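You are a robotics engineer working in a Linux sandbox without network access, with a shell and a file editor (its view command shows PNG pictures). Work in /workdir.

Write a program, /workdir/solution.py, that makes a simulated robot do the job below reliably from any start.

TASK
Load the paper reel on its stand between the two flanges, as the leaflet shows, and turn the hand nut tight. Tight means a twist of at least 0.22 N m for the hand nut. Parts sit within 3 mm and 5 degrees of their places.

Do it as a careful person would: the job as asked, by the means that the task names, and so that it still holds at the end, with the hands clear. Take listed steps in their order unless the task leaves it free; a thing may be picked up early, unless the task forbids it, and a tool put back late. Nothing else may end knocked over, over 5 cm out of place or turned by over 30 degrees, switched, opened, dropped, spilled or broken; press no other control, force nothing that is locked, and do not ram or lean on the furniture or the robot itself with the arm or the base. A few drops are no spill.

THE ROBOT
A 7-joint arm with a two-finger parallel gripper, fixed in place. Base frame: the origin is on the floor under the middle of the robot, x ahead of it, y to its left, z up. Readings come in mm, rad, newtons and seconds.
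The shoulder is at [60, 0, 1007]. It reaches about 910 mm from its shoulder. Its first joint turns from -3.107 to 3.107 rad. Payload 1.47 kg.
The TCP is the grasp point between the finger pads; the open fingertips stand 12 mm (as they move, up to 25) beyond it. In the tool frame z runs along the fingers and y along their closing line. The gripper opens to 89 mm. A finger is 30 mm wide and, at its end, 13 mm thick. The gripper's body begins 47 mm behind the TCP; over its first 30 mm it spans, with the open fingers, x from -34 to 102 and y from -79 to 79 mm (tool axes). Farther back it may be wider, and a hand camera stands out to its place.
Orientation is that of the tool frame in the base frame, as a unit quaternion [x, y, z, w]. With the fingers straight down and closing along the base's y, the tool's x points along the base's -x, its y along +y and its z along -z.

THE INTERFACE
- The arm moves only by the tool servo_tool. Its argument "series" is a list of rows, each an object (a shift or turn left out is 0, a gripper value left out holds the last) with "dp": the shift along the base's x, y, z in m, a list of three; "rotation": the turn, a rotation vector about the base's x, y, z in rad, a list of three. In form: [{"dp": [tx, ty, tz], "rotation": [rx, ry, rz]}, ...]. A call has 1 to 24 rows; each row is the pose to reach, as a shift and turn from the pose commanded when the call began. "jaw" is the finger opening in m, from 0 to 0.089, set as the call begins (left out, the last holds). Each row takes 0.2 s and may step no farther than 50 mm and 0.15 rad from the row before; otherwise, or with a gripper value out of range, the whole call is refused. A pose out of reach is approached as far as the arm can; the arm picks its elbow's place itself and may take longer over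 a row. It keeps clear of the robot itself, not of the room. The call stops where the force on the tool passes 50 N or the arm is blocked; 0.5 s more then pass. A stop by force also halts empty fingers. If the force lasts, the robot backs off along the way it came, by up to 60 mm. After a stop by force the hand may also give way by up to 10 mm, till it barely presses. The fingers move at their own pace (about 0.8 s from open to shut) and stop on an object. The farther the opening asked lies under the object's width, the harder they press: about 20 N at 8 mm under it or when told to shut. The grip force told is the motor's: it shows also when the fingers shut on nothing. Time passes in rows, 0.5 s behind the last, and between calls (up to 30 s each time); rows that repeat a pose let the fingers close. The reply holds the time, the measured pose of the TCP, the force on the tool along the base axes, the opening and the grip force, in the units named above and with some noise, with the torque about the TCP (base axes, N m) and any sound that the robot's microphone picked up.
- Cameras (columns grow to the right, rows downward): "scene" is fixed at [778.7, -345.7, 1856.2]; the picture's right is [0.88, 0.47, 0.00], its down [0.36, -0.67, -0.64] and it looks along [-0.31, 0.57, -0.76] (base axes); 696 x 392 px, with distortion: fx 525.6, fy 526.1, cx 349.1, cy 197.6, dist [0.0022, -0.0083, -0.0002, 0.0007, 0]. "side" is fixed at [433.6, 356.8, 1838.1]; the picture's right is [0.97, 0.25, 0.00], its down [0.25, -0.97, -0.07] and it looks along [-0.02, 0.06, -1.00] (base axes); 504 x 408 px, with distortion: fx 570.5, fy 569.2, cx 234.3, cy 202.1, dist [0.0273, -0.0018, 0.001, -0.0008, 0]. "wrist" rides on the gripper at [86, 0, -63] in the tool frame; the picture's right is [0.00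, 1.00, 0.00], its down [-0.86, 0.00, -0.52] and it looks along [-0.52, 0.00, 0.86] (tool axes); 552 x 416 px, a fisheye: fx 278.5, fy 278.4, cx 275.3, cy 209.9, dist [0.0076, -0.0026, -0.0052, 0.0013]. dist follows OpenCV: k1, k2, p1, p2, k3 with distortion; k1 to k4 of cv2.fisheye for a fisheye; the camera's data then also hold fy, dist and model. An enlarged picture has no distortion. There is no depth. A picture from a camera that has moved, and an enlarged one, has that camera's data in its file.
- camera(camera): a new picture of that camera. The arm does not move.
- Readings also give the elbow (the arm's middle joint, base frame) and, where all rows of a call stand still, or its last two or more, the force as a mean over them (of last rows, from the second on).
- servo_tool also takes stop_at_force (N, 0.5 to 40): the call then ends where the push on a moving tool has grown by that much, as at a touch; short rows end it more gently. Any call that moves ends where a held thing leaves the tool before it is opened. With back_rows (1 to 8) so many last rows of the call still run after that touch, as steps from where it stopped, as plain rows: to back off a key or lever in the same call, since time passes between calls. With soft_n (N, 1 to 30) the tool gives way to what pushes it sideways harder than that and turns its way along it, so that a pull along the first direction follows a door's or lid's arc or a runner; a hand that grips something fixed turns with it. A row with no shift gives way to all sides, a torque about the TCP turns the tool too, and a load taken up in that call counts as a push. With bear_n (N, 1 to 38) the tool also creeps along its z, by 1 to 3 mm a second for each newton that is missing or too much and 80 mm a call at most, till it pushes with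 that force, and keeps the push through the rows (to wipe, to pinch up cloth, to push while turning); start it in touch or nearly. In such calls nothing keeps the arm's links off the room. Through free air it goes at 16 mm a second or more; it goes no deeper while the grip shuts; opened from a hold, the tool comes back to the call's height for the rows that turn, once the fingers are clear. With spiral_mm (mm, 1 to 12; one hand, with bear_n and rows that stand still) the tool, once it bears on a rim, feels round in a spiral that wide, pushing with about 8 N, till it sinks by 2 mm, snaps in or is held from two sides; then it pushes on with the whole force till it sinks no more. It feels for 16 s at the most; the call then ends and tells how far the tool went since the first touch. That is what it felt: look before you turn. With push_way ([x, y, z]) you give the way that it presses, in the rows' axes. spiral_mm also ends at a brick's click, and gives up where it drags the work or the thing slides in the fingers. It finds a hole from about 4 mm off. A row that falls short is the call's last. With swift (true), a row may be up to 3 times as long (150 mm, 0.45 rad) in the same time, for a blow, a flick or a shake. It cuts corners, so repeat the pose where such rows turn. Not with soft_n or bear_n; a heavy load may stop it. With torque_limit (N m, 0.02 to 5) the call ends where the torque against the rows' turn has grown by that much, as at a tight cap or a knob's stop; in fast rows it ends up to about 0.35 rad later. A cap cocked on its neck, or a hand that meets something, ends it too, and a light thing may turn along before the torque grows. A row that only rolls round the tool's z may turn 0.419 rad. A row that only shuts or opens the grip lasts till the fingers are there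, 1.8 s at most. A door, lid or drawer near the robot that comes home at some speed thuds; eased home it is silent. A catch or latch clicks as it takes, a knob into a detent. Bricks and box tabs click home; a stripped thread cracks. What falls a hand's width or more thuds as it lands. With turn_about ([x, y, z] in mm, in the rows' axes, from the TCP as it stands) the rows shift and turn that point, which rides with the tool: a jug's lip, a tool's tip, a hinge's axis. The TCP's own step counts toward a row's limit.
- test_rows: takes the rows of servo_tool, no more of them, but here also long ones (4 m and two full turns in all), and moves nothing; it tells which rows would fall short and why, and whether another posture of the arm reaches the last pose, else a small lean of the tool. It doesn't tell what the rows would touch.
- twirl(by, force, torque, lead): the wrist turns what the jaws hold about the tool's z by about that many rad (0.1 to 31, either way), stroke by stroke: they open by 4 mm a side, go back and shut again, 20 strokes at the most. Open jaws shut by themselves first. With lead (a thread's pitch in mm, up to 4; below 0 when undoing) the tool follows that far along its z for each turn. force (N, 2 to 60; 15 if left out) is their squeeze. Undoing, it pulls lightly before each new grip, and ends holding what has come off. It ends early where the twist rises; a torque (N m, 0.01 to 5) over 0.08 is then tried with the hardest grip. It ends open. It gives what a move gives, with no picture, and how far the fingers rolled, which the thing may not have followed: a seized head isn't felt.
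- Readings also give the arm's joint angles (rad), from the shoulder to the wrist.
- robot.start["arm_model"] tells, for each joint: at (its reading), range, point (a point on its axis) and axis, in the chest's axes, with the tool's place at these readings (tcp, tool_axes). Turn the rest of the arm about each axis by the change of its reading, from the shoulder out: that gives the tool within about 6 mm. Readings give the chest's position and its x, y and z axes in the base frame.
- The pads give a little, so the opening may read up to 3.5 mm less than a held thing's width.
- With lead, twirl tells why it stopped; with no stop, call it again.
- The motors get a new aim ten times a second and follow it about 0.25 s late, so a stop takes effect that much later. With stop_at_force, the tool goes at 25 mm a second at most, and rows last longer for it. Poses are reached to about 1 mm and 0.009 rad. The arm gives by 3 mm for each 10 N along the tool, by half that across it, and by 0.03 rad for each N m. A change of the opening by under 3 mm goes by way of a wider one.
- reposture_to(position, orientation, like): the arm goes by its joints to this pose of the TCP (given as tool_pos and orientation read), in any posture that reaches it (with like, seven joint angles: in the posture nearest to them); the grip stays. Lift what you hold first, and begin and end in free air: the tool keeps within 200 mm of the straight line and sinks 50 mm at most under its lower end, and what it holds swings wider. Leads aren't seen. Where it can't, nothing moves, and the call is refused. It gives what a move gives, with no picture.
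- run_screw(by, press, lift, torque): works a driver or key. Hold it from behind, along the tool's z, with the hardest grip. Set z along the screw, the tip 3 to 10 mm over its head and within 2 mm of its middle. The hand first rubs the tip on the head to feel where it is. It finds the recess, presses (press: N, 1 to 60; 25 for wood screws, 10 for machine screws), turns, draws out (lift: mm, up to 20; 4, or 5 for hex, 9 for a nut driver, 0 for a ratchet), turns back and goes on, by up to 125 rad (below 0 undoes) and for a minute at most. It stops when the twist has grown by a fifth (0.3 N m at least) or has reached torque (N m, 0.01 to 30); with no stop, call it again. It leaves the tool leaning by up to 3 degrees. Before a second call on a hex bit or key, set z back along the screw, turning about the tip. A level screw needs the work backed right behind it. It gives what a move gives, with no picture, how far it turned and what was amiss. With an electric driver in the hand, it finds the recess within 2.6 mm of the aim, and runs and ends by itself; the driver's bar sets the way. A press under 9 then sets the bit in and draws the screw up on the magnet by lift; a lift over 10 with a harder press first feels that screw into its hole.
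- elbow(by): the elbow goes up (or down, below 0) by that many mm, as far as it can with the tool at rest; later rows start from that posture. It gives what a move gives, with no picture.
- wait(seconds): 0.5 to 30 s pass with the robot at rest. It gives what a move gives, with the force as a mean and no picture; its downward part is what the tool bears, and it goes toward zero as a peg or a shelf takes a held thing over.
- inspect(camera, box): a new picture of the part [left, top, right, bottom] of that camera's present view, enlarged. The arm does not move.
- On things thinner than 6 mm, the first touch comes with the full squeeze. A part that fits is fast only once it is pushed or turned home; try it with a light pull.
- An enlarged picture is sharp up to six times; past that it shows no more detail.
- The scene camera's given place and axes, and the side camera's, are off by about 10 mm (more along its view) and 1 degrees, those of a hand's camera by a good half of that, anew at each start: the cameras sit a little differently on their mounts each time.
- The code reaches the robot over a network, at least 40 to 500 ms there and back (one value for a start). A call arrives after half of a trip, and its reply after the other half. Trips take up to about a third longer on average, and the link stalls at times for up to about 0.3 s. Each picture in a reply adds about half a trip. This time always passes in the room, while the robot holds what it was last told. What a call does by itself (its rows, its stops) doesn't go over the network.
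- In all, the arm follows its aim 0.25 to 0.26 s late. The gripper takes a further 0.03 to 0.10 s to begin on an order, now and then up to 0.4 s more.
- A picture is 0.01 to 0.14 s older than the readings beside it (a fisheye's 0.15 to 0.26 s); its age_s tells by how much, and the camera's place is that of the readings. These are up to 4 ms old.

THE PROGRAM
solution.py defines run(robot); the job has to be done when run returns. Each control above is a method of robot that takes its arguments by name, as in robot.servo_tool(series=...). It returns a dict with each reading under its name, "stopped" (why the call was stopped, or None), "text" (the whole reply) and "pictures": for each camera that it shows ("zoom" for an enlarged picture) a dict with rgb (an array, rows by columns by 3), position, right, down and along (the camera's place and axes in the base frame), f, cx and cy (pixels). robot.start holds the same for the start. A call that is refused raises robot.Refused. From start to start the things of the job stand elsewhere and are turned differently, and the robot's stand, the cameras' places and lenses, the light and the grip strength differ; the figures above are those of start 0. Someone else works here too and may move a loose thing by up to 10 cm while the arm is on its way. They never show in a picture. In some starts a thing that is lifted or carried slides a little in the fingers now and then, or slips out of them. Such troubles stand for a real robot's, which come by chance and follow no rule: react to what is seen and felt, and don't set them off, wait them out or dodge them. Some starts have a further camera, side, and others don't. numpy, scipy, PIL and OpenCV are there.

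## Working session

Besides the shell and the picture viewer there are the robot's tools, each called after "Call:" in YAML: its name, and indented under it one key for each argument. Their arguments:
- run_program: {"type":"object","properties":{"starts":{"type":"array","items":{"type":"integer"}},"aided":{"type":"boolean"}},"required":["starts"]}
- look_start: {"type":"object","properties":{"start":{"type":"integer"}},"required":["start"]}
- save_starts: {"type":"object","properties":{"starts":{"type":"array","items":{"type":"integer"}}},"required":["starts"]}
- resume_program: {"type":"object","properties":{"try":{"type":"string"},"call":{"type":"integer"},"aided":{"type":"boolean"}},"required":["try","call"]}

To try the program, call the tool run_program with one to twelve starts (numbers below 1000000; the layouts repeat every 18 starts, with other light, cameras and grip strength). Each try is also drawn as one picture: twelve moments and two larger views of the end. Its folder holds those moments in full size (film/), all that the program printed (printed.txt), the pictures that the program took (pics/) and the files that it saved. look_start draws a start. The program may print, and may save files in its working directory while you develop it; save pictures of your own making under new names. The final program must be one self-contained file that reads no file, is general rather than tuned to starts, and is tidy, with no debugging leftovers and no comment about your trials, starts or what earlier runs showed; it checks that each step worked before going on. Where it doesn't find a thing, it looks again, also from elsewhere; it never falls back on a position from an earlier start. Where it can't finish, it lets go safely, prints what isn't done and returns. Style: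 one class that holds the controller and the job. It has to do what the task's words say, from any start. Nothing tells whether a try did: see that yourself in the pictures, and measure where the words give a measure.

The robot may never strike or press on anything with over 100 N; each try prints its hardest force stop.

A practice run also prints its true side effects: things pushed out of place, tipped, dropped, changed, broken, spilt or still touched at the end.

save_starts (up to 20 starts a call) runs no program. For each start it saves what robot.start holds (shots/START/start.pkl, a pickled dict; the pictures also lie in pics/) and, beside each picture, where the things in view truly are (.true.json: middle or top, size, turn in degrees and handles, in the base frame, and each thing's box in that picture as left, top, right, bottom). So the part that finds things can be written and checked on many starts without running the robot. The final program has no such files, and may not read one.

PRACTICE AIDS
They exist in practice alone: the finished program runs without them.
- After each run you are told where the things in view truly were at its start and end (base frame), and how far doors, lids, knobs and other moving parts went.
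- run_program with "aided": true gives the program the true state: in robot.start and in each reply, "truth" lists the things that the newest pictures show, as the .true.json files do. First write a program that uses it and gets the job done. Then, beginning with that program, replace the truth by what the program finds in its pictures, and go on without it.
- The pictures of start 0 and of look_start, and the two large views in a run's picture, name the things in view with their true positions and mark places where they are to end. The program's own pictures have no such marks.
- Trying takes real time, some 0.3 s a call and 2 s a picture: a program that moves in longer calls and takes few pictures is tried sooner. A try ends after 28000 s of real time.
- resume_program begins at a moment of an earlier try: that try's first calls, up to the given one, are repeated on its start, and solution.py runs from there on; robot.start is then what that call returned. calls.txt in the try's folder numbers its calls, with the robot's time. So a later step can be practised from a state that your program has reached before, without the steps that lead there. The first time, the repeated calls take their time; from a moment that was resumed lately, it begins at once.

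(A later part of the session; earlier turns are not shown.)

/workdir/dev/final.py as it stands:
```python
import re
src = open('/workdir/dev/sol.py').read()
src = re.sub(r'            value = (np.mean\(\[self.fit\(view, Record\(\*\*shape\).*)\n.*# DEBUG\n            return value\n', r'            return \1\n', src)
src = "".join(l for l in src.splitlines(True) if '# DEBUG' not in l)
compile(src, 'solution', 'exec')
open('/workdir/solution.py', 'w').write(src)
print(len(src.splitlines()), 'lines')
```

```bash
cd /workdir && cp dev/final_041.py solution.py; for d in runs/048_*; do echo == $d; grep "INJECT\|Mishap\|match\|turn up\|turn over\|Not done\|The reel" $d/log.txt | cut -c1-130 | head -40; done
```

```text
== runs/048_start415
   INJECT bush [465. 410. 931.] [ 44. -11.  34.]
Mishap: bush dropped.
   match [525.7 379.8 748.3] [-0.02 -0.05  1.  ] 2.54 
   INJECT reel [437. 579. 921.] [ 16. 157.  24.]
Mishap: reel dropped.
   match [453.3 581.9 771.9] [-0.06  0.    1.  ] 2.81 
   INJECT brake collar [556. 511. 847.] [135.  90. -50.]
Mishap: brake collar dropped.
   match [559.1 512.9 748.9] [-0.03  0.09  1.  ] 2.94 
The reel is loaded and the hand nut is tight.
== runs/048_start418
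Mishap: the bush is no longer where it was seen.
   INJECT lower flange [232. 518. 958.] [-48.  26.  62.]
Mishap: lower flange dropped.
   match [ 43.  650.2 765.7] [-0.01  0.    1.  ] 3.14 
turn over [ 66. 548. 816.] 1.7 0.8
   match [101.6 550.6 758.8] [-0.    0.02  1.  ] 3.18 
The reel is loaded and the hand nut is tight.
== runs/048_start420
Mishap: the bush is no longer where it was seen.
   INJECT bush [404. 478. 930.] [125. -14.  34.]
Mishap: bush dropped.
   match [337.3 488.8 758.7] [-0.11 -0.1   0.99] 2.67 
turn up bush [337. 489. 759.] [-0.11 -0.1   0.99] twist 0.7 tilt 0.6 goal 0.52 3
   match [441.5 277.9 746.2] [ 0.03 -0.02  1.  ] 2.16 
   INJECT reel [276. 503. 975.] [-3. 12. 78.]
Mishap: reel dropped.
   INJECT upper flange [383. 355. 923.] [ 104. -136.   27.]
Mishap: upper flange dropped.
   match [397.2 359.  764.6] [ 0.01 -0.    1.  ] 3.25 
   INJECT brake collar [334. 654. 860.] [ 55. 162. -37.]
Mishap: brake collar dropped.
   match [356.7 653.8 759.2] [-0.96  0.29  0.01] 2.23 
turn up brake collar [357. 654. 759.] [-0.96  0.29  0.01] twist -1.3 tilt 0.85 goal -0.6 3
   match [356.5 355.6 747.1] [-0.06 -0.06  1.  ] 3.18 
The reel is loaded and the hand nut is tight.
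== runs/048_start422
Mishap: the bush is no longer where it was seen.
   INJECT bush [487. 385. 931.] [137. -36.  34.]
Mishap: bush dropped.
   match [490.1 386.5 762.2] [0.01 0.08 1.  ] 2.43 
turn up bush [490. 387. 762.] [0.01 0.08 1.  ] twist 0.7 tilt 0.0 goal 0.08 7
   match [485.7 238.7 746.9] [ 0.02 -0.13  0.99] 2.45 
   INJECT lower flange [329. 434. 959.] [-21.  13.  63.]
Mishap: lower flange dropped.
   match [200.5 591.5 758.8] [-0.01 -0.    1.  ] 3.06 
   INJECT upper flange [351. 401. 959.] [  1. -20.  63.]
Mishap: upper flange dropped.
   match [355.5 231.2 759.7] [-0.    0.02  1.  ] 3.21 
turn over [505. 157. 817.] 1.4 1.2
   match [511.3 139.7 765.1] [-0.01  0.    1.  ] 2.61 
The reel is loaded and the hand nut is tight.
== runs/048_start424
   INJECT reel [242. 758. 893.] [-38. 266.  -4.]
Mishap: reel dropped.
   match [252.3 762.6 771. ] [ 0.01 -0.03  1.  ] 3.11 
   INJECT brake collar [305. 511. 933.] [25. 20. 36.]
Mishap: brake collar dropped.
   match [309.6 516.6 865.7] [0.35 0.3  0.89] 3.66 
turn up brake collar [310. 517. 866.] [0.35 0.3  0.89] twist -0.4 tilt -0.15 goal 0.33 7
   match [364.5 360.2 748.2] [-0.05 -0.05  1.  ] 3.09 
The reel is loaded and the hand nut is tight.
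== runs/048_start426
   INJECT brake collar [630. -18. 924.] [ 85. -17.  27.]
Mishap: brake collar dropped.
   match [629.9 -16.9 748.6] [-0.07 -0.02  1.  ] 3.14 
   INJECT hand nut [547.  -6. 939.] [ 2. -5. 43.]
Mishap: hand nut dropped.
   match [ 472.5 -125.7  747. ] [-0.05 -0.06 -1.  ] 2.12 
turn up hand nut [ 473. -126.  747.] [-0.05 -0.06 -1.  ] twist 1.0 tilt 0.85 goal -0.6 3
   match [ 479.7 -141.3  759.8] [-0.61  0.78 -0.15] 2.25 
turn up hand nut [ 480. -141.  760.] [-0.61  0.78 -0.15] twist -0.6 tilt -0.15 goal -0.6 3
   match [ 486.4 -169.1  752.4] [0. 0. 1.] 2.41 
The reel is loaded and the hand nut is tight.
== runs/048_start427
   INJECT bush [622. 355. 844.] [ 307. -172.  -53.]
Mishap: bush dropped.
   match [620.9 342.3 746.4] [ 0.02 -0.02  1.  ] 2.9 
   INJECT lower flange [178. 581. 895.] [-136.   55.   -2.]
Mishap: lower flange dropped.
   match [156.9 591.1 758.4] [0.02 0.02 1.  ] 3.12 
   INJECT reel [316. 525. 976.] [ 1. -1. 79.]
Mishap: reel dropped.
The reel is loaded and the hand nut is tight.
== runs/048_start429
   INJECT bush [594. 424. 881.] [316.   4. -15.]
Mishap: bush dropped.
   match [666.1 303.2 747.3] [ 0.03 -0.04  1.  ] 4.01 
Mishap: the reel slipped out of the fingers.
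   match [306.7 701.3 770.6] [-0.05 -0.06  1.  ] 3.15 
Mishap: the reel does not sit in the fingers as it should.
   match [116.6 489.8 771.2] [-0.07 -0.08  0.99] 2.77 
   INJECT brake collar [574. 296. 848.] [ 295. -125.  -48.]
Mishap: brake collar dropped.
   match [599.1 334.7 748.5] [0.05 0.   1.  ] 3.57 
The reel is loaded and the hand nut is tight.
== runs/048_start431
   INJECT brake collar [346. 573. 917.] [ 31. 117.  20.]
Mishap: brake collar dropped.
   match [417.  564.2 748.4] [-0.05  0.01  1.  ] 3.05 
   INJECT bush [293. 329. 899.] [ -22. -127.    2.]
Mishap: bush dropped.
   match [317.5 339.8 747.2] [-0.02 -0.03  1.  ] 2.28 
   INJECT lower flange [159. 506. 899.] [-156.   49.    3.]
Mishap: lower flange dropped.
   match [159.5 506.9 759.8] [-0.01  0.02  1.  ] 3.22 
Mishap: the reel slipped out of the fingers.
   match [314.7 727.4 770.8] [ 0.05 -0.    1.  ] 3.11 
Mishap: the reel does not sit in the fingers as it should.
   INJECT reel [155. 487. 899.] [-160.   31.    2.]
Mishap while clearing the hand: reel dropped.
   match [172.1 465.  795.2] [-0.41  0.05  0.91] 2.57 
Mishap: the reel slipped out of the fingers.
   match [196.  542.9 792.4] [-0.3   0.22  0.93] 3.06 
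   match [154.2 488.2 771.8] [-0.01 -0.02  1.  ] 2.82 
Mishap: the reel is no longer where it was seen.
Mishap: the reel does not sit in the fingers as it should.
   match [124.9 497.5 772.7] [-0.05 -0.11  0.99] 2.76 
   INJECT hand nut [355. 451. 939.] [40. -5. 42.]
Mishap: hand nut dropped.
   match [351.8 445.5 863.8] [0. 0. 1.] 2.81 
turn up hand nut [352. 445. 864.] [0. 0. 1.] twist -1.3 tilt 0.0 goal 0.0 7
Mishap: the hand nut slipped out of the fingers.
   match [346.6 432.7 863.3] [0. 0. 1.] 2.79 
turn up hand nut [347. 433. 863.] [0. 0. 1.] twist 1.3 tilt 0.0 goal 0.0 3
   match [403.3 334.1 752.3] [0. 0. 1.] 2.39 
The reel is loaded and the hand nut is tight.
== runs/048_start434
Mishap: the bush slipped out of the fingers.
   match [384.5 444.3 747.9] [-0.01 -0.08  1.  ] 2.55 
Mishap: the bush slipped out of the fingers.
   match [379.9 444.2 747.5] [-0.   -0.09  1.  ] 2.59 
   INJECT upper flange [318. 343. 959.] [ 39. -78.  62.]
Mishap: upper flange dropped.
   match [349.3 291.3 771. ] [ 0.14 -0.26  0.96] 3.03 
   match [391.2 263.7 765.6] [-0.  0.  1.] 3.08 
   INJECT hand nut [286. 422. 939.] [ 6.  1. 43.]
Mishap: hand nut dropped.
   match [337.4 426.8 859.3] [ 0.04 -0.07 -1.  ] 2.87 
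turn up hand nut [337. 427. 859.] [ 0.04 -0.07 -1.  ] twist -1.4 tilt -0.6 goal 0.85 7
   match [415.6 318.3 761.7] [0.42 0.82 0.39] 2.31 
turn up hand nut [416. 318. 762.] [0.42 0.82 0.39] twist 0.3 tilt -0.6 goal 0.56 3
   match [419.6 309.4 753.7] [0. 0. 1.] 2.49 
The reel is loaded and the hand nut is tight.
```

```bash
cd /workdir && python3 dev/final.py && cp solution.py dev/final_049.py && grep -c "DEBUG\|imwrite\|pickle\|open(" solution.py; diff dev/final_041.py solution.py; awk '{ if (length($0)>121) print FILENAME": "FNR" "length($0)}' solution.py
```

```text
1239 lines
0
593a594,601
>     def ceiling(self, part, points):
>         """How high the middle of a fallen part can be at some places, resting on what is there."""
>         under = SPINDLE * (self.apart(points, self.spindle) < 100)
>         for other in self.parts:
>             if other is not part and not other.loaded and other.radius > 50:
>                 under = np.maximum(under, other.height * (self.apart(points, other.top) < other.radius + 20))
>         return self.bench + under + part.radius + 14
> 
601,602c609
<         over_stand = self.apart(self.grid, self.spindle) < 100
<         finds = []
---
>         ceiling, finds = self.ceiling(part, self.grid), []
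609c616
<             score *= allowed & (over_stand | (height < self.bench + 85))
---
>             score *= allowed & (height < ceiling)
645c652
<         if score.max() < 0.7:
---
>         if score.max() < 0.7 or middles[0, 2] > self.ceiling(part, middles[0]):
656a664,665
>         if part is self.nut and axis[2] > 0.7 and self.shows_boss(sights, middle, axis):
>             axis = -axis
660a670,675
>     def shows_boss(self, sights, middle, axis):
>         """Whether the nut's upper face is the end of its brass boss, which glares under the lamps."""
>         ring = self.rings(Record(edges=((9.5, 0),)), middle + 12 * axis, axis)
>         face = np.hstack([self.sample(tints, self.project(view, ring)[None]) for view, tints in sights])
>         return self.likeness(face, BRASS, GLINT, WHITE).sum() > self.likeness(face, BLACK, DARK).sum()
> 
753c768
<                 + 4 * max(0, 0.55 - bend) + max(0, out - NEAR - 120) / 50)
---
>                 + 4 * max(0, 0.55 - bend) + (max(0, out - NEAR - 90) / 15) ** 2)
783,784c798,799
<     def plan_release(self, top, twists):
<         """The best pose in which the held part stands with its top at a place; None if there is none."""
---
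>     def plan_release(self, top, twists, limit=np.inf):
>         """The best pose in which the held part stands with its top at a place; None if it costs too much."""
795c810
<         return (place, turn) if np.isfinite(cost) else None
---
>         return (place, turn) if cost < limit else None
954,955c969,970
<         for top in self.free_places(part):
<             pose = self.plan_release(top, np.arange(-1.5, 1.6, 0.5))
---
>         for limit, top in product((2.5, np.inf), self.free_places(part)):
>             pose = self.plan_release(top, np.arange(-1.5, 1.6, 0.5), limit)
988,990c1003,1005
<             lean = np.arctan2(np.cross(axis, UP) @ closing, axis[2])
<             goal = np.clip(tilt + lean, min(LEANS), max(LEANS))
<             rest = max(abs(tilt + lean - goal) - (0.15 if part is self.nut else 0.6), 0)
---
>             righting = np.angle(np.exp(1j * tilt) * complex(axis[2], np.cross(axis, UP) @ closing))
>             goal = np.clip(righting, min(LEANS), max(LEANS))
>             rest = max(abs(righting - goal) - (0.15 if part is self.nut else 0.6), 0)
```

Call:
run_program:
  starts: [436,437,438,439,440,441,442,443,444,445,446,447]
  aided: false

```text
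start 436: the program ran to its end; ended at 524 s after 257 calls; force stops 0; side effects: none; picture: runs/049_start436/film.png
truly, at the start (base frame, mm): bronze bush middle [390.0, 554.0, 747.0], turned -41.0 degrees; hardboard flange middle [111.0, 578.0, 761.0], turned 39.0 degrees; paper reel middle [275.0, 688.0, 770.0], turned -55.0 degrees; hardboard flange middle [360.0, 316.0, 761.0], turned -20.0 degrees; brake collar middle [458.0, 512.0, 748.0], turned 179.0 degrees; hand nut middle [561.0, 348.0, 752.0], turned 119.0 degrees
truly, at the end (base frame, mm): bronze bush middle [280.0, 492.0, 759.0], turned -36.0 degrees; hardboard flange middle [279.0, 492.0, 787.0], turned 32.0 degrees; paper reel middle [278.0, 492.0, 816.0], turned -67.0 degrees; hardboard flange middle [279.0, 492.0, 845.0], turned 11.0 degrees; brake collar middle [279.0, 491.0, 874.0], turned -168.0 degrees; hand nut middle [279.0, 492.0, 894.0], turned 63.0 degrees; leaflet middle [497.0, 780.0, 873.0], turned -41.0 degrees
The hand nut holds a twist of 0.44 N m.
The reel is loaded and the hand nut is tight.

start 437: the program ran to its end; ended at 687 s after 281 calls; force stops 0; side effects: none; picture: runs/049_start437/film.png
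truly, at the start (base frame, mm): bronze bush middle [385.0, 582.0, 747.0], turned -113.0 degrees; hardboard flange middle [125.0, 580.0, 761.0], turned -43.0 degrees; paper reel middle [302.0, 710.0, 770.0], turned -65.0 degrees; hardboard flange middle [402.0, 325.0, 761.0], turned -50.0 degrees; brake collar middle [482.0, 456.0, 748.0], turned -84.0 degrees; hand nut middle [611.0, 448.0, 752.0], turned -44.0 degrees
truly, at the end (base frame, mm): bronze bush middle [349.0, 492.0, 759.0], turned -125.0 degrees; hardboard flange middle [350.0, 492.0, 787.0], turned -76.0 degrees; paper reel middle [350.0, 492.0, 816.0], turned -98.0 degrees; hardboard flange middle [350.0, 492.0, 845.0], turned -34.0 degrees; brake collar middle [350.0, 492.0, 874.0], turned -120.0 degrees; hand nut middle [350.0, 491.0, 894.0], turned -48.0 degrees; leaflet middle [649.0, 685.0, 873.0], turned -43.0 degrees
Mishap: the reel is no longer where it was seen.
The hand nut holds a twist of 0.45 N m.
The reel is loaded and the hand nut is tight.

start 438: the program ran to its end; ended at 687 s after 285 calls; force stops 0; side effects: none; picture: runs/049_start438/film.png
truly, at the start (base frame, mm): bronze bush middle [608.0, 434.0, 747.0], turned -47.0 degrees; hardboard flange middle [57.0, 595.0, 761.0], turned -46.0 degrees; paper reel middle [227.0, 736.0, 770.0], turned -72.0 degrees; hardboard flange middle [365.0, 394.0, 761.0], turned -60.0 degrees; brake collar middle [324.0, 647.0, 748.0], turned 73.0 degrees; hand nut middle [473.0, 492.0, 752.0], turned 157.0 degrees
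truly, at the end (base frame, mm): bronze bush middle [279.0, 491.0, 759.0], turned 53.0 degrees; hardboard flange middle [280.0, 492.0, 787.0], turned -77.0 degrees; paper reel middle [278.0, 492.0, 816.0], turned -92.0 degrees; hardboard flange middle [279.0, 492.0, 845.0], turned -69.0 degrees; brake collar middle [279.0, 492.0, 874.0], turned 93.0 degrees; hand nut middle [279.0, 492.0, 894.0], turned 149.0 degrees; leaflet middle [593.0, 650.0, 873.0], turned -45.0 degrees
Mishap: the brake collar is no longer where it was seen.
The hand nut holds a twist of 0.40 N m.
The reel is loaded and the hand nut is tight.

start 439: the program ran to its end; ended at 627 s after 325 calls; force stops 0; side effects: none; picture: runs/049_start439/film.png
truly, at the start (base frame, mm): bronze bush middle [208.0, 412.0, 747.0], turned -56.0 degrees; hardboard flange middle [95.0, 566.0, 761.0], turned -48.0 degrees; paper reel middle [339.0, 611.0, 770.0], turned 145.0 degrees; hardboard flange middle [452.0, 340.0, 761.0], turned -81.0 degrees; brake collar middle [477.0, 557.0, 748.0], turned -176.0 degrees; hand nut middle [642.0, 406.0, 752.0], turned 130.0 degrees
truly, at the end (base frame, mm): bronze bush middle [315.0, 456.0, 759.0], turned -42.0 degrees; hardboard flange middle [315.0, 456.0, 787.0], turned -78.0 degrees; paper reel middle [316.0, 456.0, 816.0], turned 134.0 degrees; hardboard flange middle [315.0, 456.0, 845.0], turned -72.0 degrees; brake collar middle [315.0, 456.0, 874.0], turned -169.0 degrees; hand nut middle [314.0, 456.0, 894.0], turned 134.0 degrees; leaflet middle [605.0, 696.0, 873.0], turned -43.0 degrees
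Mishap: the bush is no longer where it was seen.
Mishap: the bush slipped out of the fingers.
The hand nut holds a twist of 0.39 N m.
The reel is loaded and the hand nut is tight.

start 440: the program ran to its end; ended at 1066 s after 582 calls; force stops 0; side effects: none; picture: runs/049_start440/film.png
truly, at the start (base frame, mm): bronze bush middle [683.0, 255.0, 747.0], turned -96.0 degrees; hardboard flange middle [194.0, 509.0, 761.0], turned 72.0 degrees; paper reel middle [330.0, 664.0, 770.0], turned -39.0 degrees; hardboard flange middle [360.0, 304.0, 761.0], turned -36.0 degrees; brake collar middle [478.0, 385.0, 748.0], turned 66.0 degrees; hand nut middle [530.0, 522.0, 752.0], turned 112.0 degrees
truly, at the end (base frame, mm): bronze bush middle [350.0, 421.0, 759.0], turned 20.0 degrees; hardboard flange middle [350.0, 421.0, 787.0], turned 38.0 degrees; paper reel middle [350.0, 421.0, 816.0], turned -83.0 degrees; hardboard flange middle [350.0, 421.0, 845.0], turned -49.0 degrees; brake collar middle [350.0, 421.0, 874.0], turned 21.0 degrees; hand nut middle [350.0, 421.0, 894.0], turned 91.0 degrees
Mishap: the bush is no longer where it was seen.
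Mishap: the lower flange slipped out of the fingers.
Mishap: the lower flange slipped out of the fingers.
Mishap: the lower flange slipped out of the fingers.
Mishap: the reel slipped out of the fingers.
The hand nut holds a twist of 0.43 N m.
The reel is loaded and the hand nut is tight.

start 441: the program ran to its end; ended at 570 s after 260 calls; force stops 0; side effects: none; picture: runs/049_start441/film.png
truly, at the start (base frame, mm): bronze bush middle [412.0, 510.0, 747.0], turned 128.0 degrees; hardboard flange middle [138.0, 529.0, 761.0], turned -37.0 degrees; paper reel middle [298.0, 647.0, 770.0], turned 165.0 degrees; hardboard flange middle [467.0, 218.0, 761.0], turned -75.0 degrees; brake collar middle [555.0, 373.0, 748.0], turned 54.0 degrees; hand nut middle [592.0, 454.0, 752.0], turned -24.0 degrees
truly, at the end (base frame, mm): bronze bush middle [350.0, 421.0, 759.0], turned 156.0 degrees; hardboard flange middle [350.0, 421.0, 787.0], turned -56.0 degrees; paper reel middle [351.0, 420.0, 816.0], turned 148.0 degrees; hardboard flange middle [350.0, 420.0, 845.0], turned -50.0 degrees; brake collar middle [350.0, 421.0, 874.0], turned 73.0 degrees; hand nut middle [350.0, 421.0, 894.0], turned -32.0 degrees
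The hand nut holds a twist of 0.44 N m.
The reel is loaded and the hand nut is tight.

start 442: the program ran to its end; ended at 769 s after 448 calls; force stops 0; side effects: none; picture: runs/049_start442/film.png
truly, at the start (base frame, mm): bronze bush middle [454.0, 520.0, 747.0], turned 69.0 degrees; hardboard flange middle [91.0, 611.0, 761.0], turned 104.0 degrees; paper reel middle [241.0, 757.0, 770.0], turned -43.0 degrees; hardboard flange middle [350.0, 354.0, 761.0], turned -74.0 degrees; brake collar middle [387.0, 569.0, 748.0], turned -154.0 degrees; hand nut middle [583.0, 315.0, 752.0], turned 159.0 degrees
truly, at the end (base frame, mm): bronze bush middle [279.0, 491.0, 759.0], turned 96.0 degrees; hardboard flange middle [279.0, 492.0, 787.0], turned 75.0 degrees; paper reel middle [278.0, 492.0, 816.0], turned -42.0 degrees; hardboard flange middle [279.0, 491.0, 845.0], turned -46.0 degrees; brake collar middle [279.0, 492.0, 874.0], turned 154.0 degrees; hand nut middle [279.0, 492.0, 894.0], turned -46.0 degrees; leaflet middle [514.0, 770.0, 873.0], turned -49.0 degrees
Mishap: the views of the flanges do not agree.
Mishap: the bush is no longer where it was seen.
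Mishap: the upper flange slipped out of the fingers.
Mishap: the upper flange slipped out of the fingers.
Mishap: the hand nut slipped out of the fingers.
The hand nut holds a twist of 0.38 N m.
The reel is loaded and the hand nut is tight.

start 443: the program ran to its end; ended at 684 s after 282 calls; force stops 0; side effects: none; picture: runs/049_start443/film.png
truly, at the start (base frame, mm): bronze bush middle [358.0, 456.0, 747.0], turned -105.0 degrees; hardboard flange middle [74.0, 554.0, 761.0], turned 147.0 degrees; paper reel middle [258.0, 628.0, 770.0], turned 49.0 degrees; hardboard flange middle [422.0, 237.0, 761.0], turned -59.0 degrees; brake collar middle [485.0, 379.0, 748.0], turned 124.0 degrees; hand nut middle [587.0, 382.0, 752.0], turned -96.0 degrees; new element middle [573.0, -28.0, 756.0], turned -45.0 degrees; burnt element middle [647.0, 11.0, 742.0], turned -43.0 degrees
truly, at the end (base frame, mm): bronze bush middle [279.0, 421.0, 759.0], turned -81.0 degrees; hardboard flange middle [279.0, 421.0, 787.0], turned 129.0 degrees; paper reel middle [280.0, 421.0, 816.0], turned 37.0 degrees; hardboard flange middle [280.0, 421.0, 845.0], turned -17.0 degrees; brake collar middle [280.0, 421.0, 874.0], turned 145.0 degrees; hand nut middle [279.0, 421.0, 894.0], turned -96.0 degrees; leaflet middle [520.0, 676.0, 873.0], turned -48.0 degrees
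The hand nut holds a twist of 0.40 N m.
The reel is loaded and the hand nut is tight.

start 444: the program ran to its end; ended at 567 s after 271 calls; force stops 0; side effects: none; picture: runs/049_start444/film.png
truly, at the start (base frame, mm): bronze bush middle [701.0, -77.0, 747.0], turned 175.0 degrees; hardboard flange middle [467.0, 188.0, 761.0], turned 9.0 degrees; paper reel middle [653.0, 172.0, 770.0], turned 99.0 degrees; hardboard flange middle [501.0, -176.0, 761.0], turned -112.0 degrees; brake collar middle [630.0, -18.0, 748.0], turned 62.0 degrees; hand nut middle [719.0, -304.0, 752.0], turned -58.0 degrees
truly, at the end (base frame, mm): bronze bush middle [545.0, 0.0, 759.0], turned 172.0 degrees; hardboard flange middle [545.0, 0.0, 787.0], turned -20.0 degrees; paper reel middle [545.0, -1.0, 816.0], turned 82.0 degrees; hardboard flange middle [545.0, -1.0, 845.0], turned -91.0 degrees; brake collar middle [545.0, 0.0, 874.0], turned 64.0 degrees; hand nut middle [545.0, 0.0, 894.0], turned -66.0 degrees
The hand nut holds a twist of 0.50 N m.
The reel is loaded and the hand nut is tight.

start 445: the program ran to its end; ended at 770 s after 362 calls; force stops 0; side effects: none; picture: runs/049_start445/film.png
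truly, at the start (base frame, mm): bronze bush middle [655.0, 337.0, 747.0], turned -137.0 degrees; hardboard flange middle [178.0, 582.0, 761.0], turned 138.0 degrees; paper reel middle [326.0, 718.0, 770.0], turned 21.0 degrees; hardboard flange middle [377.0, 428.0, 761.0], turned -28.0 degrees; brake collar middle [438.0, 579.0, 748.0], turned 155.0 degrees; hand nut middle [598.0, 443.0, 752.0], turned 113.0 degrees
truly, at the end (base frame, mm): bronze bush middle [314.0, 527.0, 759.0], turned -36.0 degrees; hardboard flange middle [314.0, 527.0, 787.0], turned 133.0 degrees; paper reel middle [315.0, 527.0, 816.0], turned -15.0 degrees; hardboard flange middle [315.0, 527.0, 845.0], turned -46.0 degrees; brake collar middle [315.0, 527.0, 874.0], turned 117.0 degrees; hand nut middle [314.0, 527.0, 894.0], turned 62.0 degrees; leaflet middle [560.0, 788.0, 873.0], turned -46.0 degrees
Mishap: the reel is no longer where it was seen.
Mishap: the reel could not be gripped.
The hand nut holds a twist of 0.42 N m.
The reel is loaded and the hand nut is tight.

start 446: the program ran to its end; ended at 607 s after 266 calls; force stops 0; side effects: none; picture: runs/049_start446/film.png
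truly, at the start (base frame, mm): bronze bush middle [314.0, 304.0, 747.0], turned 29.0 degrees; hardboard flange middle [268.0, 469.0, 761.0], turned 138.0 degrees; paper reel middle [382.0, 600.0, 770.0], turned 39.0 degrees; hardboard flange middle [481.0, 242.0, 761.0], turned -56.0 degrees; brake collar middle [605.0, 358.0, 748.0], turned 104.0 degrees; hand nut middle [623.0, 458.0, 752.0], turned 138.0 degrees
truly, at the end (base frame, mm): bronze bush middle [420.0, 421.0, 759.0], turned 19.0 degrees; hardboard flange middle [420.0, 421.0, 787.0], turned 116.0 degrees; paper reel middle [421.0, 421.0, 816.0], turned 26.0 degrees; hardboard flange middle [420.0, 421.0, 845.0], turned -47.0 degrees; brake collar middle [421.0, 421.0, 874.0], turned 119.0 degrees; hand nut middle [421.0, 421.0, 894.0], turned 124.0 degrees
The hand nut holds a twist of 0.40 N m.
The reel is loaded and the hand nut is tight.

start 447: the program ran to its end; ended at 634 s after 298 calls; force stops 0; side effects: none; picture: runs/049_start447/film.png
truly, at the start (base frame, mm): bronze bush middle [635.0, 424.0, 747.0], turned 36.0 degrees; hardboard flange middle [169.0, 430.0, 761.0], turned 48.0 degrees; paper reel middle [243.0, 660.0, 770.0], turned 106.0 degrees; hardboard flange middle [391.0, 308.0, 761.0], turned -44.0 degrees; brake collar middle [594.0, 287.0, 748.0], turned -1.0 degrees; hand nut middle [520.0, 361.0, 752.0], turned 115.0 degrees
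truly, at the end (base frame, mm): bronze bush middle [280.0, 420.0, 759.0], turned 56.0 degrees; hardboard flange middle [279.0, 421.0, 787.0], turned 28.0 degrees; paper reel middle [278.0, 422.0, 816.0], turned 111.0 degrees; hardboard flange middle [279.0, 421.0, 845.0], turned -37.0 degrees; brake collar middle [279.0, 421.0, 874.0], turned 42.0 degrees; hand nut middle [279.0, 421.0, 894.0], turned 108.0 degrees; leaflet middle [491.0, 700.0, 873.0], turned -44.0 degrees
Mishap: the reel does not sit in the fingers as it should.
The hand nut holds a twist of 0.53 N m.
The reel is loaded and the hand nut is tight.
```

Call:
run_program:
  starts: [448,449,450,451,452,453,454,455,456,457,458,459]
  aided: false

```text
start 448: the program ran to its end; ended at 542 s after 274 calls; force stops 0; side effects: none; picture: runs/050_start448/film.png
truly, at the start (base frame, mm): bronze bush middle [627.0, 197.0, 747.0], turned -136.0 degrees; hardboard flange middle [256.0, 435.0, 761.0], turned -8.0 degrees; paper reel middle [475.0, 552.0, 770.0], turned -4.0 degrees; hardboard flange middle [471.0, 261.0, 761.0], turned -43.0 degrees; brake collar middle [587.0, 442.0, 748.0], turned 121.0 degrees; hand nut middle [579.0, 340.0, 752.0], turned 175.0 degrees
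truly, at the end (base frame, mm): bronze bush middle [421.0, 421.0, 759.0], turned -108.0 degrees; hardboard flange middle [421.0, 421.0, 787.0], turned -36.0 degrees; paper reel middle [422.0, 420.0, 816.0], turned -18.0 degrees; hardboard flange middle [421.0, 421.0, 845.0], turned -24.0 degrees; brake collar middle [421.0, 421.0, 874.0], turned 130.0 degrees; hand nut middle [421.0, 421.0, 894.0], turned 166.0 degrees
The hand nut holds a twist of 0.49 N m.
The reel is loaded and the hand nut is tight.

start 449: the program ran to its end; ended at 608 s after 276 calls; force stops 0; side effects: none; picture: runs/050_start449/film.png
truly, at the start (base frame, mm): bronze bush middle [295.0, 329.0, 747.0], turned 84.0 degrees; hardboard flange middle [160.0, 506.0, 761.0], turned 125.0 degrees; paper reel middle [249.0, 683.0, 770.0], turned 56.0 degrees; hardboard flange middle [480.0, 288.0, 761.0], turned -30.0 degrees; brake collar middle [345.0, 573.0, 748.0], turned 151.0 degrees; hand nut middle [570.0, 425.0, 752.0], turned -33.0 degrees; new element middle [608.0, 7.0, 756.0], turned -45.0 degrees; burnt element middle [682.0, 46.0, 742.0], turned -43.0 degrees
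truly, at the end (base frame, mm): bronze bush middle [314.0, 456.0, 759.0], turned 90.0 degrees; hardboard flange middle [315.0, 456.0, 787.0], turned 101.0 degrees; paper reel middle [316.0, 455.0, 816.0], turned 38.0 degrees; hardboard flange middle [315.0, 456.0, 845.0], turned -9.0 degrees; brake collar middle [315.0, 456.0, 874.0], turned 165.0 degrees; hand nut middle [314.0, 456.0, 894.0], turned -43.0 degrees; leaflet middle [637.0, 643.0, 873.0], turned -45.0 degrees
The hand nut holds a twist of 0.49 N m.
The reel is loaded and the hand nut is tight.

start 450: the program ran to its end; ended at 547 s after 282 calls; force stops 0; side effects: none; picture: runs/050_start450/film.png
truly, at the start (base frame, mm): bronze bush middle [243.0, 387.0, 747.0], turned -139.0 degrees; hardboard flange middle [194.0, 532.0, 761.0], turned -41.0 degrees; paper reel middle [387.0, 609.0, 770.0], turned 121.0 degrees; hardboard flange middle [533.0, 251.0, 761.0], turned -55.0 degrees; brake collar middle [543.0, 526.0, 748.0], turned 60.0 degrees; hand nut middle [643.0, 397.0, 752.0], turned 133.0 degrees
truly, at the end (base frame, mm): bronze bush middle [420.0, 421.0, 759.0], turned -167.0 degrees; hardboard flange middle [421.0, 421.0, 787.0], turned -66.0 degrees; paper reel middle [422.0, 421.0, 816.0], turned 106.0 degrees; hardboard flange middle [421.0, 421.0, 845.0], turned -45.0 degrees; brake collar middle [421.0, 421.0, 874.0], turned 65.0 degrees; hand nut middle [421.0, 421.0, 894.0], turned 127.0 degrees; leaflet middle [698.0, 637.0, 873.0], turned -42.0 degrees
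The hand nut holds a twist of 0.41 N m.
The reel is loaded and the hand nut is tight.

start 451: the program ran to its end; ended at 596 s after 314 calls; force stops 0; side effects: none; picture: runs/050_start451/film.png
truly, at the start (base frame, mm): bronze bush middle [643.0, 368.0, 747.0], turned 53.0 degrees; hardboard flange middle [224.0, 514.0, 761.0], turned -42.0 degrees; paper reel middle [436.0, 579.0, 770.0], turned 47.0 degrees; hardboard flange middle [563.0, 237.0, 761.0], turned -60.0 degrees; brake collar middle [532.0, 476.0, 748.0], turned 36.0 degrees; hand nut middle [721.0, 395.0, 752.0], turned -55.0 degrees
truly, at the end (base frame, mm): bronze bush middle [420.0, 421.0, 759.0], turned 74.0 degrees; hardboard flange middle [421.0, 421.0, 787.0], turned -64.0 degrees; paper reel middle [422.0, 421.0, 816.0], turned 35.0 degrees; hardboard flange middle [421.0, 421.0, 845.0], turned -35.0 degrees; brake collar middle [421.0, 421.0, 874.0], turned 9.0 degrees; hand nut middle [421.0, 421.0, 894.0], turned -73.0 degrees
Mishap: the brake collar slipped out of the fingers.
The hand nut holds a twist of 0.39 N m.
The reel is loaded and the hand nut is tight.

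start 452: the program ran to its end; ended at 558 s after 271 calls; force stops 0; side effects: none; picture: runs/050_start452/film.png
truly, at the start (base frame, mm): bronze bush middle [398.0, 439.0, 747.0], turned 24.0 degrees; hardboard flange middle [122.0, 491.0, 761.0], turned -84.0 degrees; paper reel middle [289.0, 644.0, 770.0], turned -45.0 degrees; hardboard flange middle [358.0, 268.0, 761.0], turned -33.0 degrees; brake collar middle [359.0, 520.0, 748.0], turned 16.0 degrees; hand nut middle [533.0, 419.0, 752.0], turned 33.0 degrees
truly, at the end (base frame, mm): bronze bush middle [279.0, 421.0, 759.0], turned 33.0 degrees; hardboard flange middle [279.0, 421.0, 787.0], turned -101.0 degrees; paper reel middle [280.0, 421.0, 816.0], turned -53.0 degrees; hardboard flange middle [280.0, 421.0, 845.0], turned -35.0 degrees; brake collar middle [279.0, 421.0, 874.0], turned 35.0 degrees; hand nut middle [279.0, 421.0, 894.0], turned 29.0 degrees; leaflet middle [572.0, 626.0, 873.0], turned -45.0 degrees
The hand nut holds a twist of 0.42 N m.
The reel is loaded and the hand nut is tight.

start 453: the program ran to its end; ended at 638 s after 266 calls; force stops 0; side effects: none; picture: runs/050_start453/film.png
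truly, at the start (base frame, mm): bronze bush middle [724.0, 281.0, 747.0], turned -81.0 degrees; hardboard flange middle [192.0, 439.0, 761.0], turned -44.0 degrees; paper reel middle [330.0, 643.0, 770.0], turned -26.0 degrees; hardboard flange middle [489.0, 193.0, 761.0], turned -80.0 degrees; brake collar middle [497.0, 489.0, 748.0], turned 48.0 degrees; hand nut middle [657.0, 392.0, 752.0], turned -35.0 degrees; new element middle [679.0, -63.0, 756.0], turned -45.0 degrees
truly, at the end (base frame, mm): bronze bush middle [385.0, 386.0, 759.0], turned -69.0 degrees; hardboard flange middle [385.0, 386.0, 787.0], turned -73.0 degrees; paper reel middle [387.0, 385.0, 816.0], turned -45.0 degrees; hardboard flange middle [386.0, 386.0, 845.0], turned -44.0 degrees; brake collar middle [385.0, 386.0, 874.0], turned 50.0 degrees; hand nut middle [385.0, 386.0, 894.0], turned -93.0 degrees
Mishap: the bush is no longer where it was seen.
The hand nut holds a twist of 0.46 N m.
The reel is loaded and the hand nut is tight.

start 454: the program ran to its end; ended at 643 s after 322 calls; force stops 0; side effects: none; picture: runs/050_start454/film.png
truly, at the start (base frame, mm): bronze bush middle [390.0, 554.0, 747.0], turned -41.0 degrees; hardboard flange middle [111.0, 578.0, 761.0], turned 39.0 degrees; paper reel middle [275.0, 688.0, 770.0], turned -55.0 degrees; hardboard flange middle [360.0, 316.0, 761.0], turned -20.0 degrees; brake collar middle [458.0, 512.0, 748.0], turned 179.0 degrees; hand nut middle [561.0, 348.0, 752.0], turned 119.0 degrees
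truly, at the end (base frame, mm): bronze bush middle [279.0, 492.0, 759.0], turned -39.0 degrees; hardboard flange middle [279.0, 492.0, 787.0], turned 32.0 degrees; paper reel middle [279.0, 492.0, 816.0], turned -66.0 degrees; hardboard flange middle [280.0, 491.0, 845.0], turned 10.0 degrees; brake collar middle [280.0, 491.0, 874.0], turned -167.0 degrees; hand nut middle [279.0, 492.0, 894.0], turned -2.0 degrees; leaflet middle [497.0, 780.0, 873.0], turned -41.0 degrees
Mishap: the hand nut is no longer where it was seen.
Mishap: the hand nut slipped out of the fingers.
The hand nut holds a twist of 0.51 N m.
The reel is loaded and the hand nut is tight.

start 455: the program ran to its end; ended at 743 s after 423 calls; force stops 0; side effects: none; picture: runs/050_start455/film.png
truly, at the start (base frame, mm): bronze bush middle [385.0, 582.0, 747.0], turned -113.0 degrees; hardboard flange middle [125.0, 580.0, 761.0], turned -43.0 degrees; paper reel middle [302.0, 710.0, 770.0], turned -65.0 degrees; hardboard flange middle [401.0, 325.0, 761.0], turned -50.0 degrees; brake collar middle [481.0, 456.0, 748.0], turned -84.0 degrees; hand nut middle [611.0, 448.0, 752.0], turned -44.0 degrees
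truly, at the end (base frame, mm): bronze bush middle [350.0, 492.0, 759.0], turned -143.0 degrees; hardboard flange middle [350.0, 492.0, 787.0], turned -75.0 degrees; paper reel middle [349.0, 493.0, 816.0], turned -74.0 degrees; hardboard flange middle [350.0, 492.0, 845.0], turned -23.0 degrees; brake collar middle [350.0, 492.0, 874.0], turned -120.0 degrees; hand nut middle [350.0, 492.0, 894.0], turned -47.0 degrees; leaflet middle [649.0, 685.0, 873.0], turned -43.0 degrees
Mishap: the lower flange slipped out of the fingers.
Mishap: the lower flange slipped out of the fingers.
The hand nut holds a twist of 0.40 N m.
The reel is loaded and the hand nut is tight.

start 456: the program ran to its end; ended at 605 s after 274 calls; force stops 0; side effects: none; picture: runs/050_start456/film.png
truly, at the start (base frame, mm): bronze bush middle [608.0, 434.0, 747.0], turned -47.0 degrees; hardboard flange middle [57.0, 595.0, 761.0], turned -46.0 degrees; paper reel middle [227.0, 736.0, 770.0], turned -72.0 degrees; hardboard flange middle [365.0, 394.0, 761.0], turned -60.0 degrees; brake collar middle [324.0, 647.0, 748.0], turned 73.0 degrees; hand nut middle [473.0, 492.0, 752.0], turned 157.0 degrees
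truly, at the end (base frame, mm): bronze bush middle [279.0, 492.0, 759.0], turned 53.0 degrees; hardboard flange middle [279.0, 491.0, 787.0], turned -80.0 degrees; paper reel middle [280.0, 491.0, 816.0], turned -92.0 degrees; hardboard flange middle [279.0, 492.0, 845.0], turned -80.0 degrees; brake collar middle [279.0, 492.0, 874.0], turned 90.0 degrees; hand nut middle [279.0, 492.0, 894.0], turned 150.0 degrees; leaflet middle [593.0, 650.0, 873.0], turned -45.0 degrees
The hand nut holds a twist of 0.45 N m.
The reel is loaded and the hand nut is tight.

start 457: the program ran to its end; ended at 590 s after 263 calls; force stops 0; side effects: none; picture: runs/050_start457/film.png
truly, at the start (base frame, mm): bronze bush middle [208.0, 412.0, 747.0], turned -56.0 degrees; hardboard flange middle [95.0, 566.0, 761.0], turned -48.0 degrees; paper reel middle [339.0, 611.0, 770.0], turned 145.0 degrees; hardboard flange middle [452.0, 340.0, 761.0], turned -81.0 degrees; brake collar middle [477.0, 557.0, 748.0], turned -176.0 degrees; hand nut middle [642.0, 406.0, 752.0], turned 130.0 degrees; new element middle [608.0, 7.0, 756.0], turned -45.0 degrees
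truly, at the end (base frame, mm): bronze bush middle [314.0, 456.0, 759.0], turned -68.0 degrees; hardboard flange middle [315.0, 456.0, 787.0], turned -78.0 degrees; paper reel middle [316.0, 456.0, 816.0], turned 139.0 degrees; hardboard flange middle [315.0, 457.0, 845.0], turned -72.0 degrees; brake collar middle [315.0, 456.0, 874.0], turned -168.0 degrees; hand nut middle [314.0, 456.0, 894.0], turned 130.0 degrees; leaflet middle [605.0, 696.0, 873.0], turned -43.0 degrees
The hand nut holds a twist of 0.42 N m.
The reel is loaded and the hand nut is tight.

start 458: the program ran to its end; ended at 957 s after 476 calls; force stops 0; side effects: none; picture: runs/050_start458/film.png
truly, at the start (base frame, mm): bronze bush middle [683.0, 255.0, 747.0], turned -96.0 degrees; hardboard flange middle [194.0, 509.0, 761.0], turned 72.0 degrees; paper reel middle [330.0, 664.0, 770.0], turned -39.0 degrees; hardboard flange middle [360.0, 304.0, 761.0], turned -36.0 degrees; brake collar middle [478.0, 385.0, 748.0], turned 66.0 degrees; hand nut middle [530.0, 522.0, 752.0], turned 112.0 degrees
truly, at the end (base frame, mm): bronze bush middle [350.0, 421.0, 759.0], turned 15.0 degrees; hardboard flange middle [350.0, 421.0, 787.0], turned 45.0 degrees; paper reel middle [350.0, 421.0, 816.0], turned -58.0 degrees; hardboard flange middle [349.0, 421.0, 845.0], turned -56.0 degrees; brake collar middle [349.0, 421.0, 874.0], turned 21.0 degrees; hand nut middle [350.0, 421.0, 894.0], turned 76.0 degrees; leaflet middle [645.0, 639.0, 873.0], turned -48.0 degrees
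Mishap: the lower flange slipped out of the fingers.
Mishap: the lower flange slipped out of the fingers.
Mishap: the hand nut slipped out of the fingers.
The hand nut holds a twist of 0.53 N m.
The reel is loaded and the hand nut is tight.

start 459: the program ran to its end; ended at 597 s after 303 calls; force stops 0; side effects: none; picture: runs/050_start459/film.png
truly, at the start (base frame, mm): bronze bush middle [412.0, 510.0, 747.0], turned 128.0 degrees; hardboard flange middle [138.0, 529.0, 761.0], turned -37.0 degrees; paper reel middle [298.0, 647.0, 770.0], turned 165.0 degrees; hardboard flange middle [467.0, 218.0, 761.0], turned -75.0 degrees; brake collar middle [555.0, 373.0, 748.0], turned 54.0 degrees; hand nut middle [592.0, 455.0, 752.0], turned -24.0 degrees
truly, at the end (base frame, mm): bronze bush middle [350.0, 421.0, 759.0], turned 146.0 degrees; hardboard flange middle [350.0, 421.0, 787.0], turned -55.0 degrees; paper reel middle [351.0, 421.0, 816.0], turned 139.0 degrees; hardboard flange middle [350.0, 421.0, 845.0], turned -50.0 degrees; brake collar middle [350.0, 421.0, 874.0], turned 73.0 degrees; hand nut middle [350.0, 421.0, 894.0], turned -33.0 degrees; leaflet middle [600.0, 676.0, 873.0], turned -45.0 degrees
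Mishap: the bush slipped out of the fingers.
The hand nut holds a twist of 0.41 N m.
The reel is loaded and the hand nut is tight.
```

```bash
cd /workdir && cmp solution.py runs/050_start459/solution.py && cmp solution.py runs/049_start436/solution.py && echo "tested file = final file"; cat runs/049_*/printed.txt runs/050_*/printed.txt | grep Mishap | sed -E 's/the (bush|lower flange|upper flange|reel|brake collar|hand nut)/PART/' | sort | uniq -c; echo "tries with slips: $(grep -l slipped runs/049_*/printed.txt runs/050_*/printed.txt | wc -l)"; cat runs/049_*/printed.txt runs/050_*/printed.txt | grep -o "twist of [0-9.]*" | sort | sed -n '1p;$p'; grep -l "The reel is loaded" runs/049_*/printed.txt runs/050_*/printed.txt | wc -l
```

```text
tested file = final file
      1 Mishap: PART could not be gripped.
      1 Mishap: PART does not sit in the fingers as it should.
      8 Mishap: PART is no longer where it was seen.
     16 Mishap: PART slipped out of the fingers.
      1 Mishap: the views of the flanges do not agree.
tries with slips: 8
twist of 0.38
twist of 0.53
24
```

View /workdir/runs/049_start440/film.png

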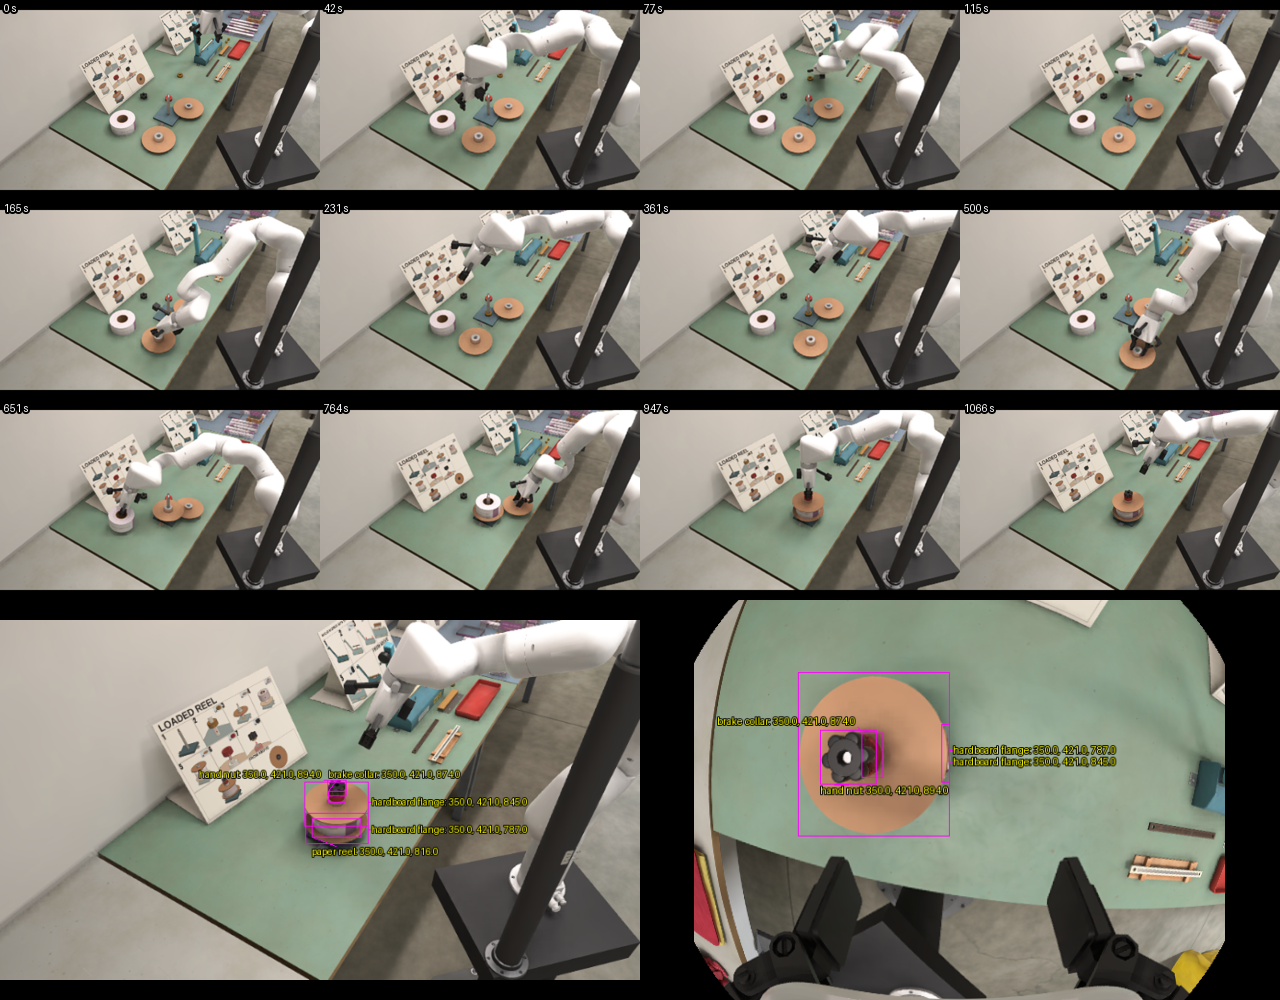

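```bash
cd /workdir && cmp solution.py dev/final_049.py && echo same && python3 -m py_compile solution.py && echo compiles && wc -l solution.py && grep -n "^class \|^def \|^import \|^from " solution.py && grep -n "open(\|truth\|imwrite\|pickle\|np.load" solution.py; ls -d runs/049* runs/050* | wc -l; ls runs | tail -3
```

```text
same
compiles
1239 solution.py
6:from contextlib import suppress
7:from itertools import product
8:from types import SimpleNamespace as Record
10:import cv2
11:import numpy as np
12:from scipy.optimize import least_squares
13:from scipy.spatial.transform import Rotation
76:class ReelLoader:
1238:def run(robot):
24
050_start457
050_start458
050_start459
```

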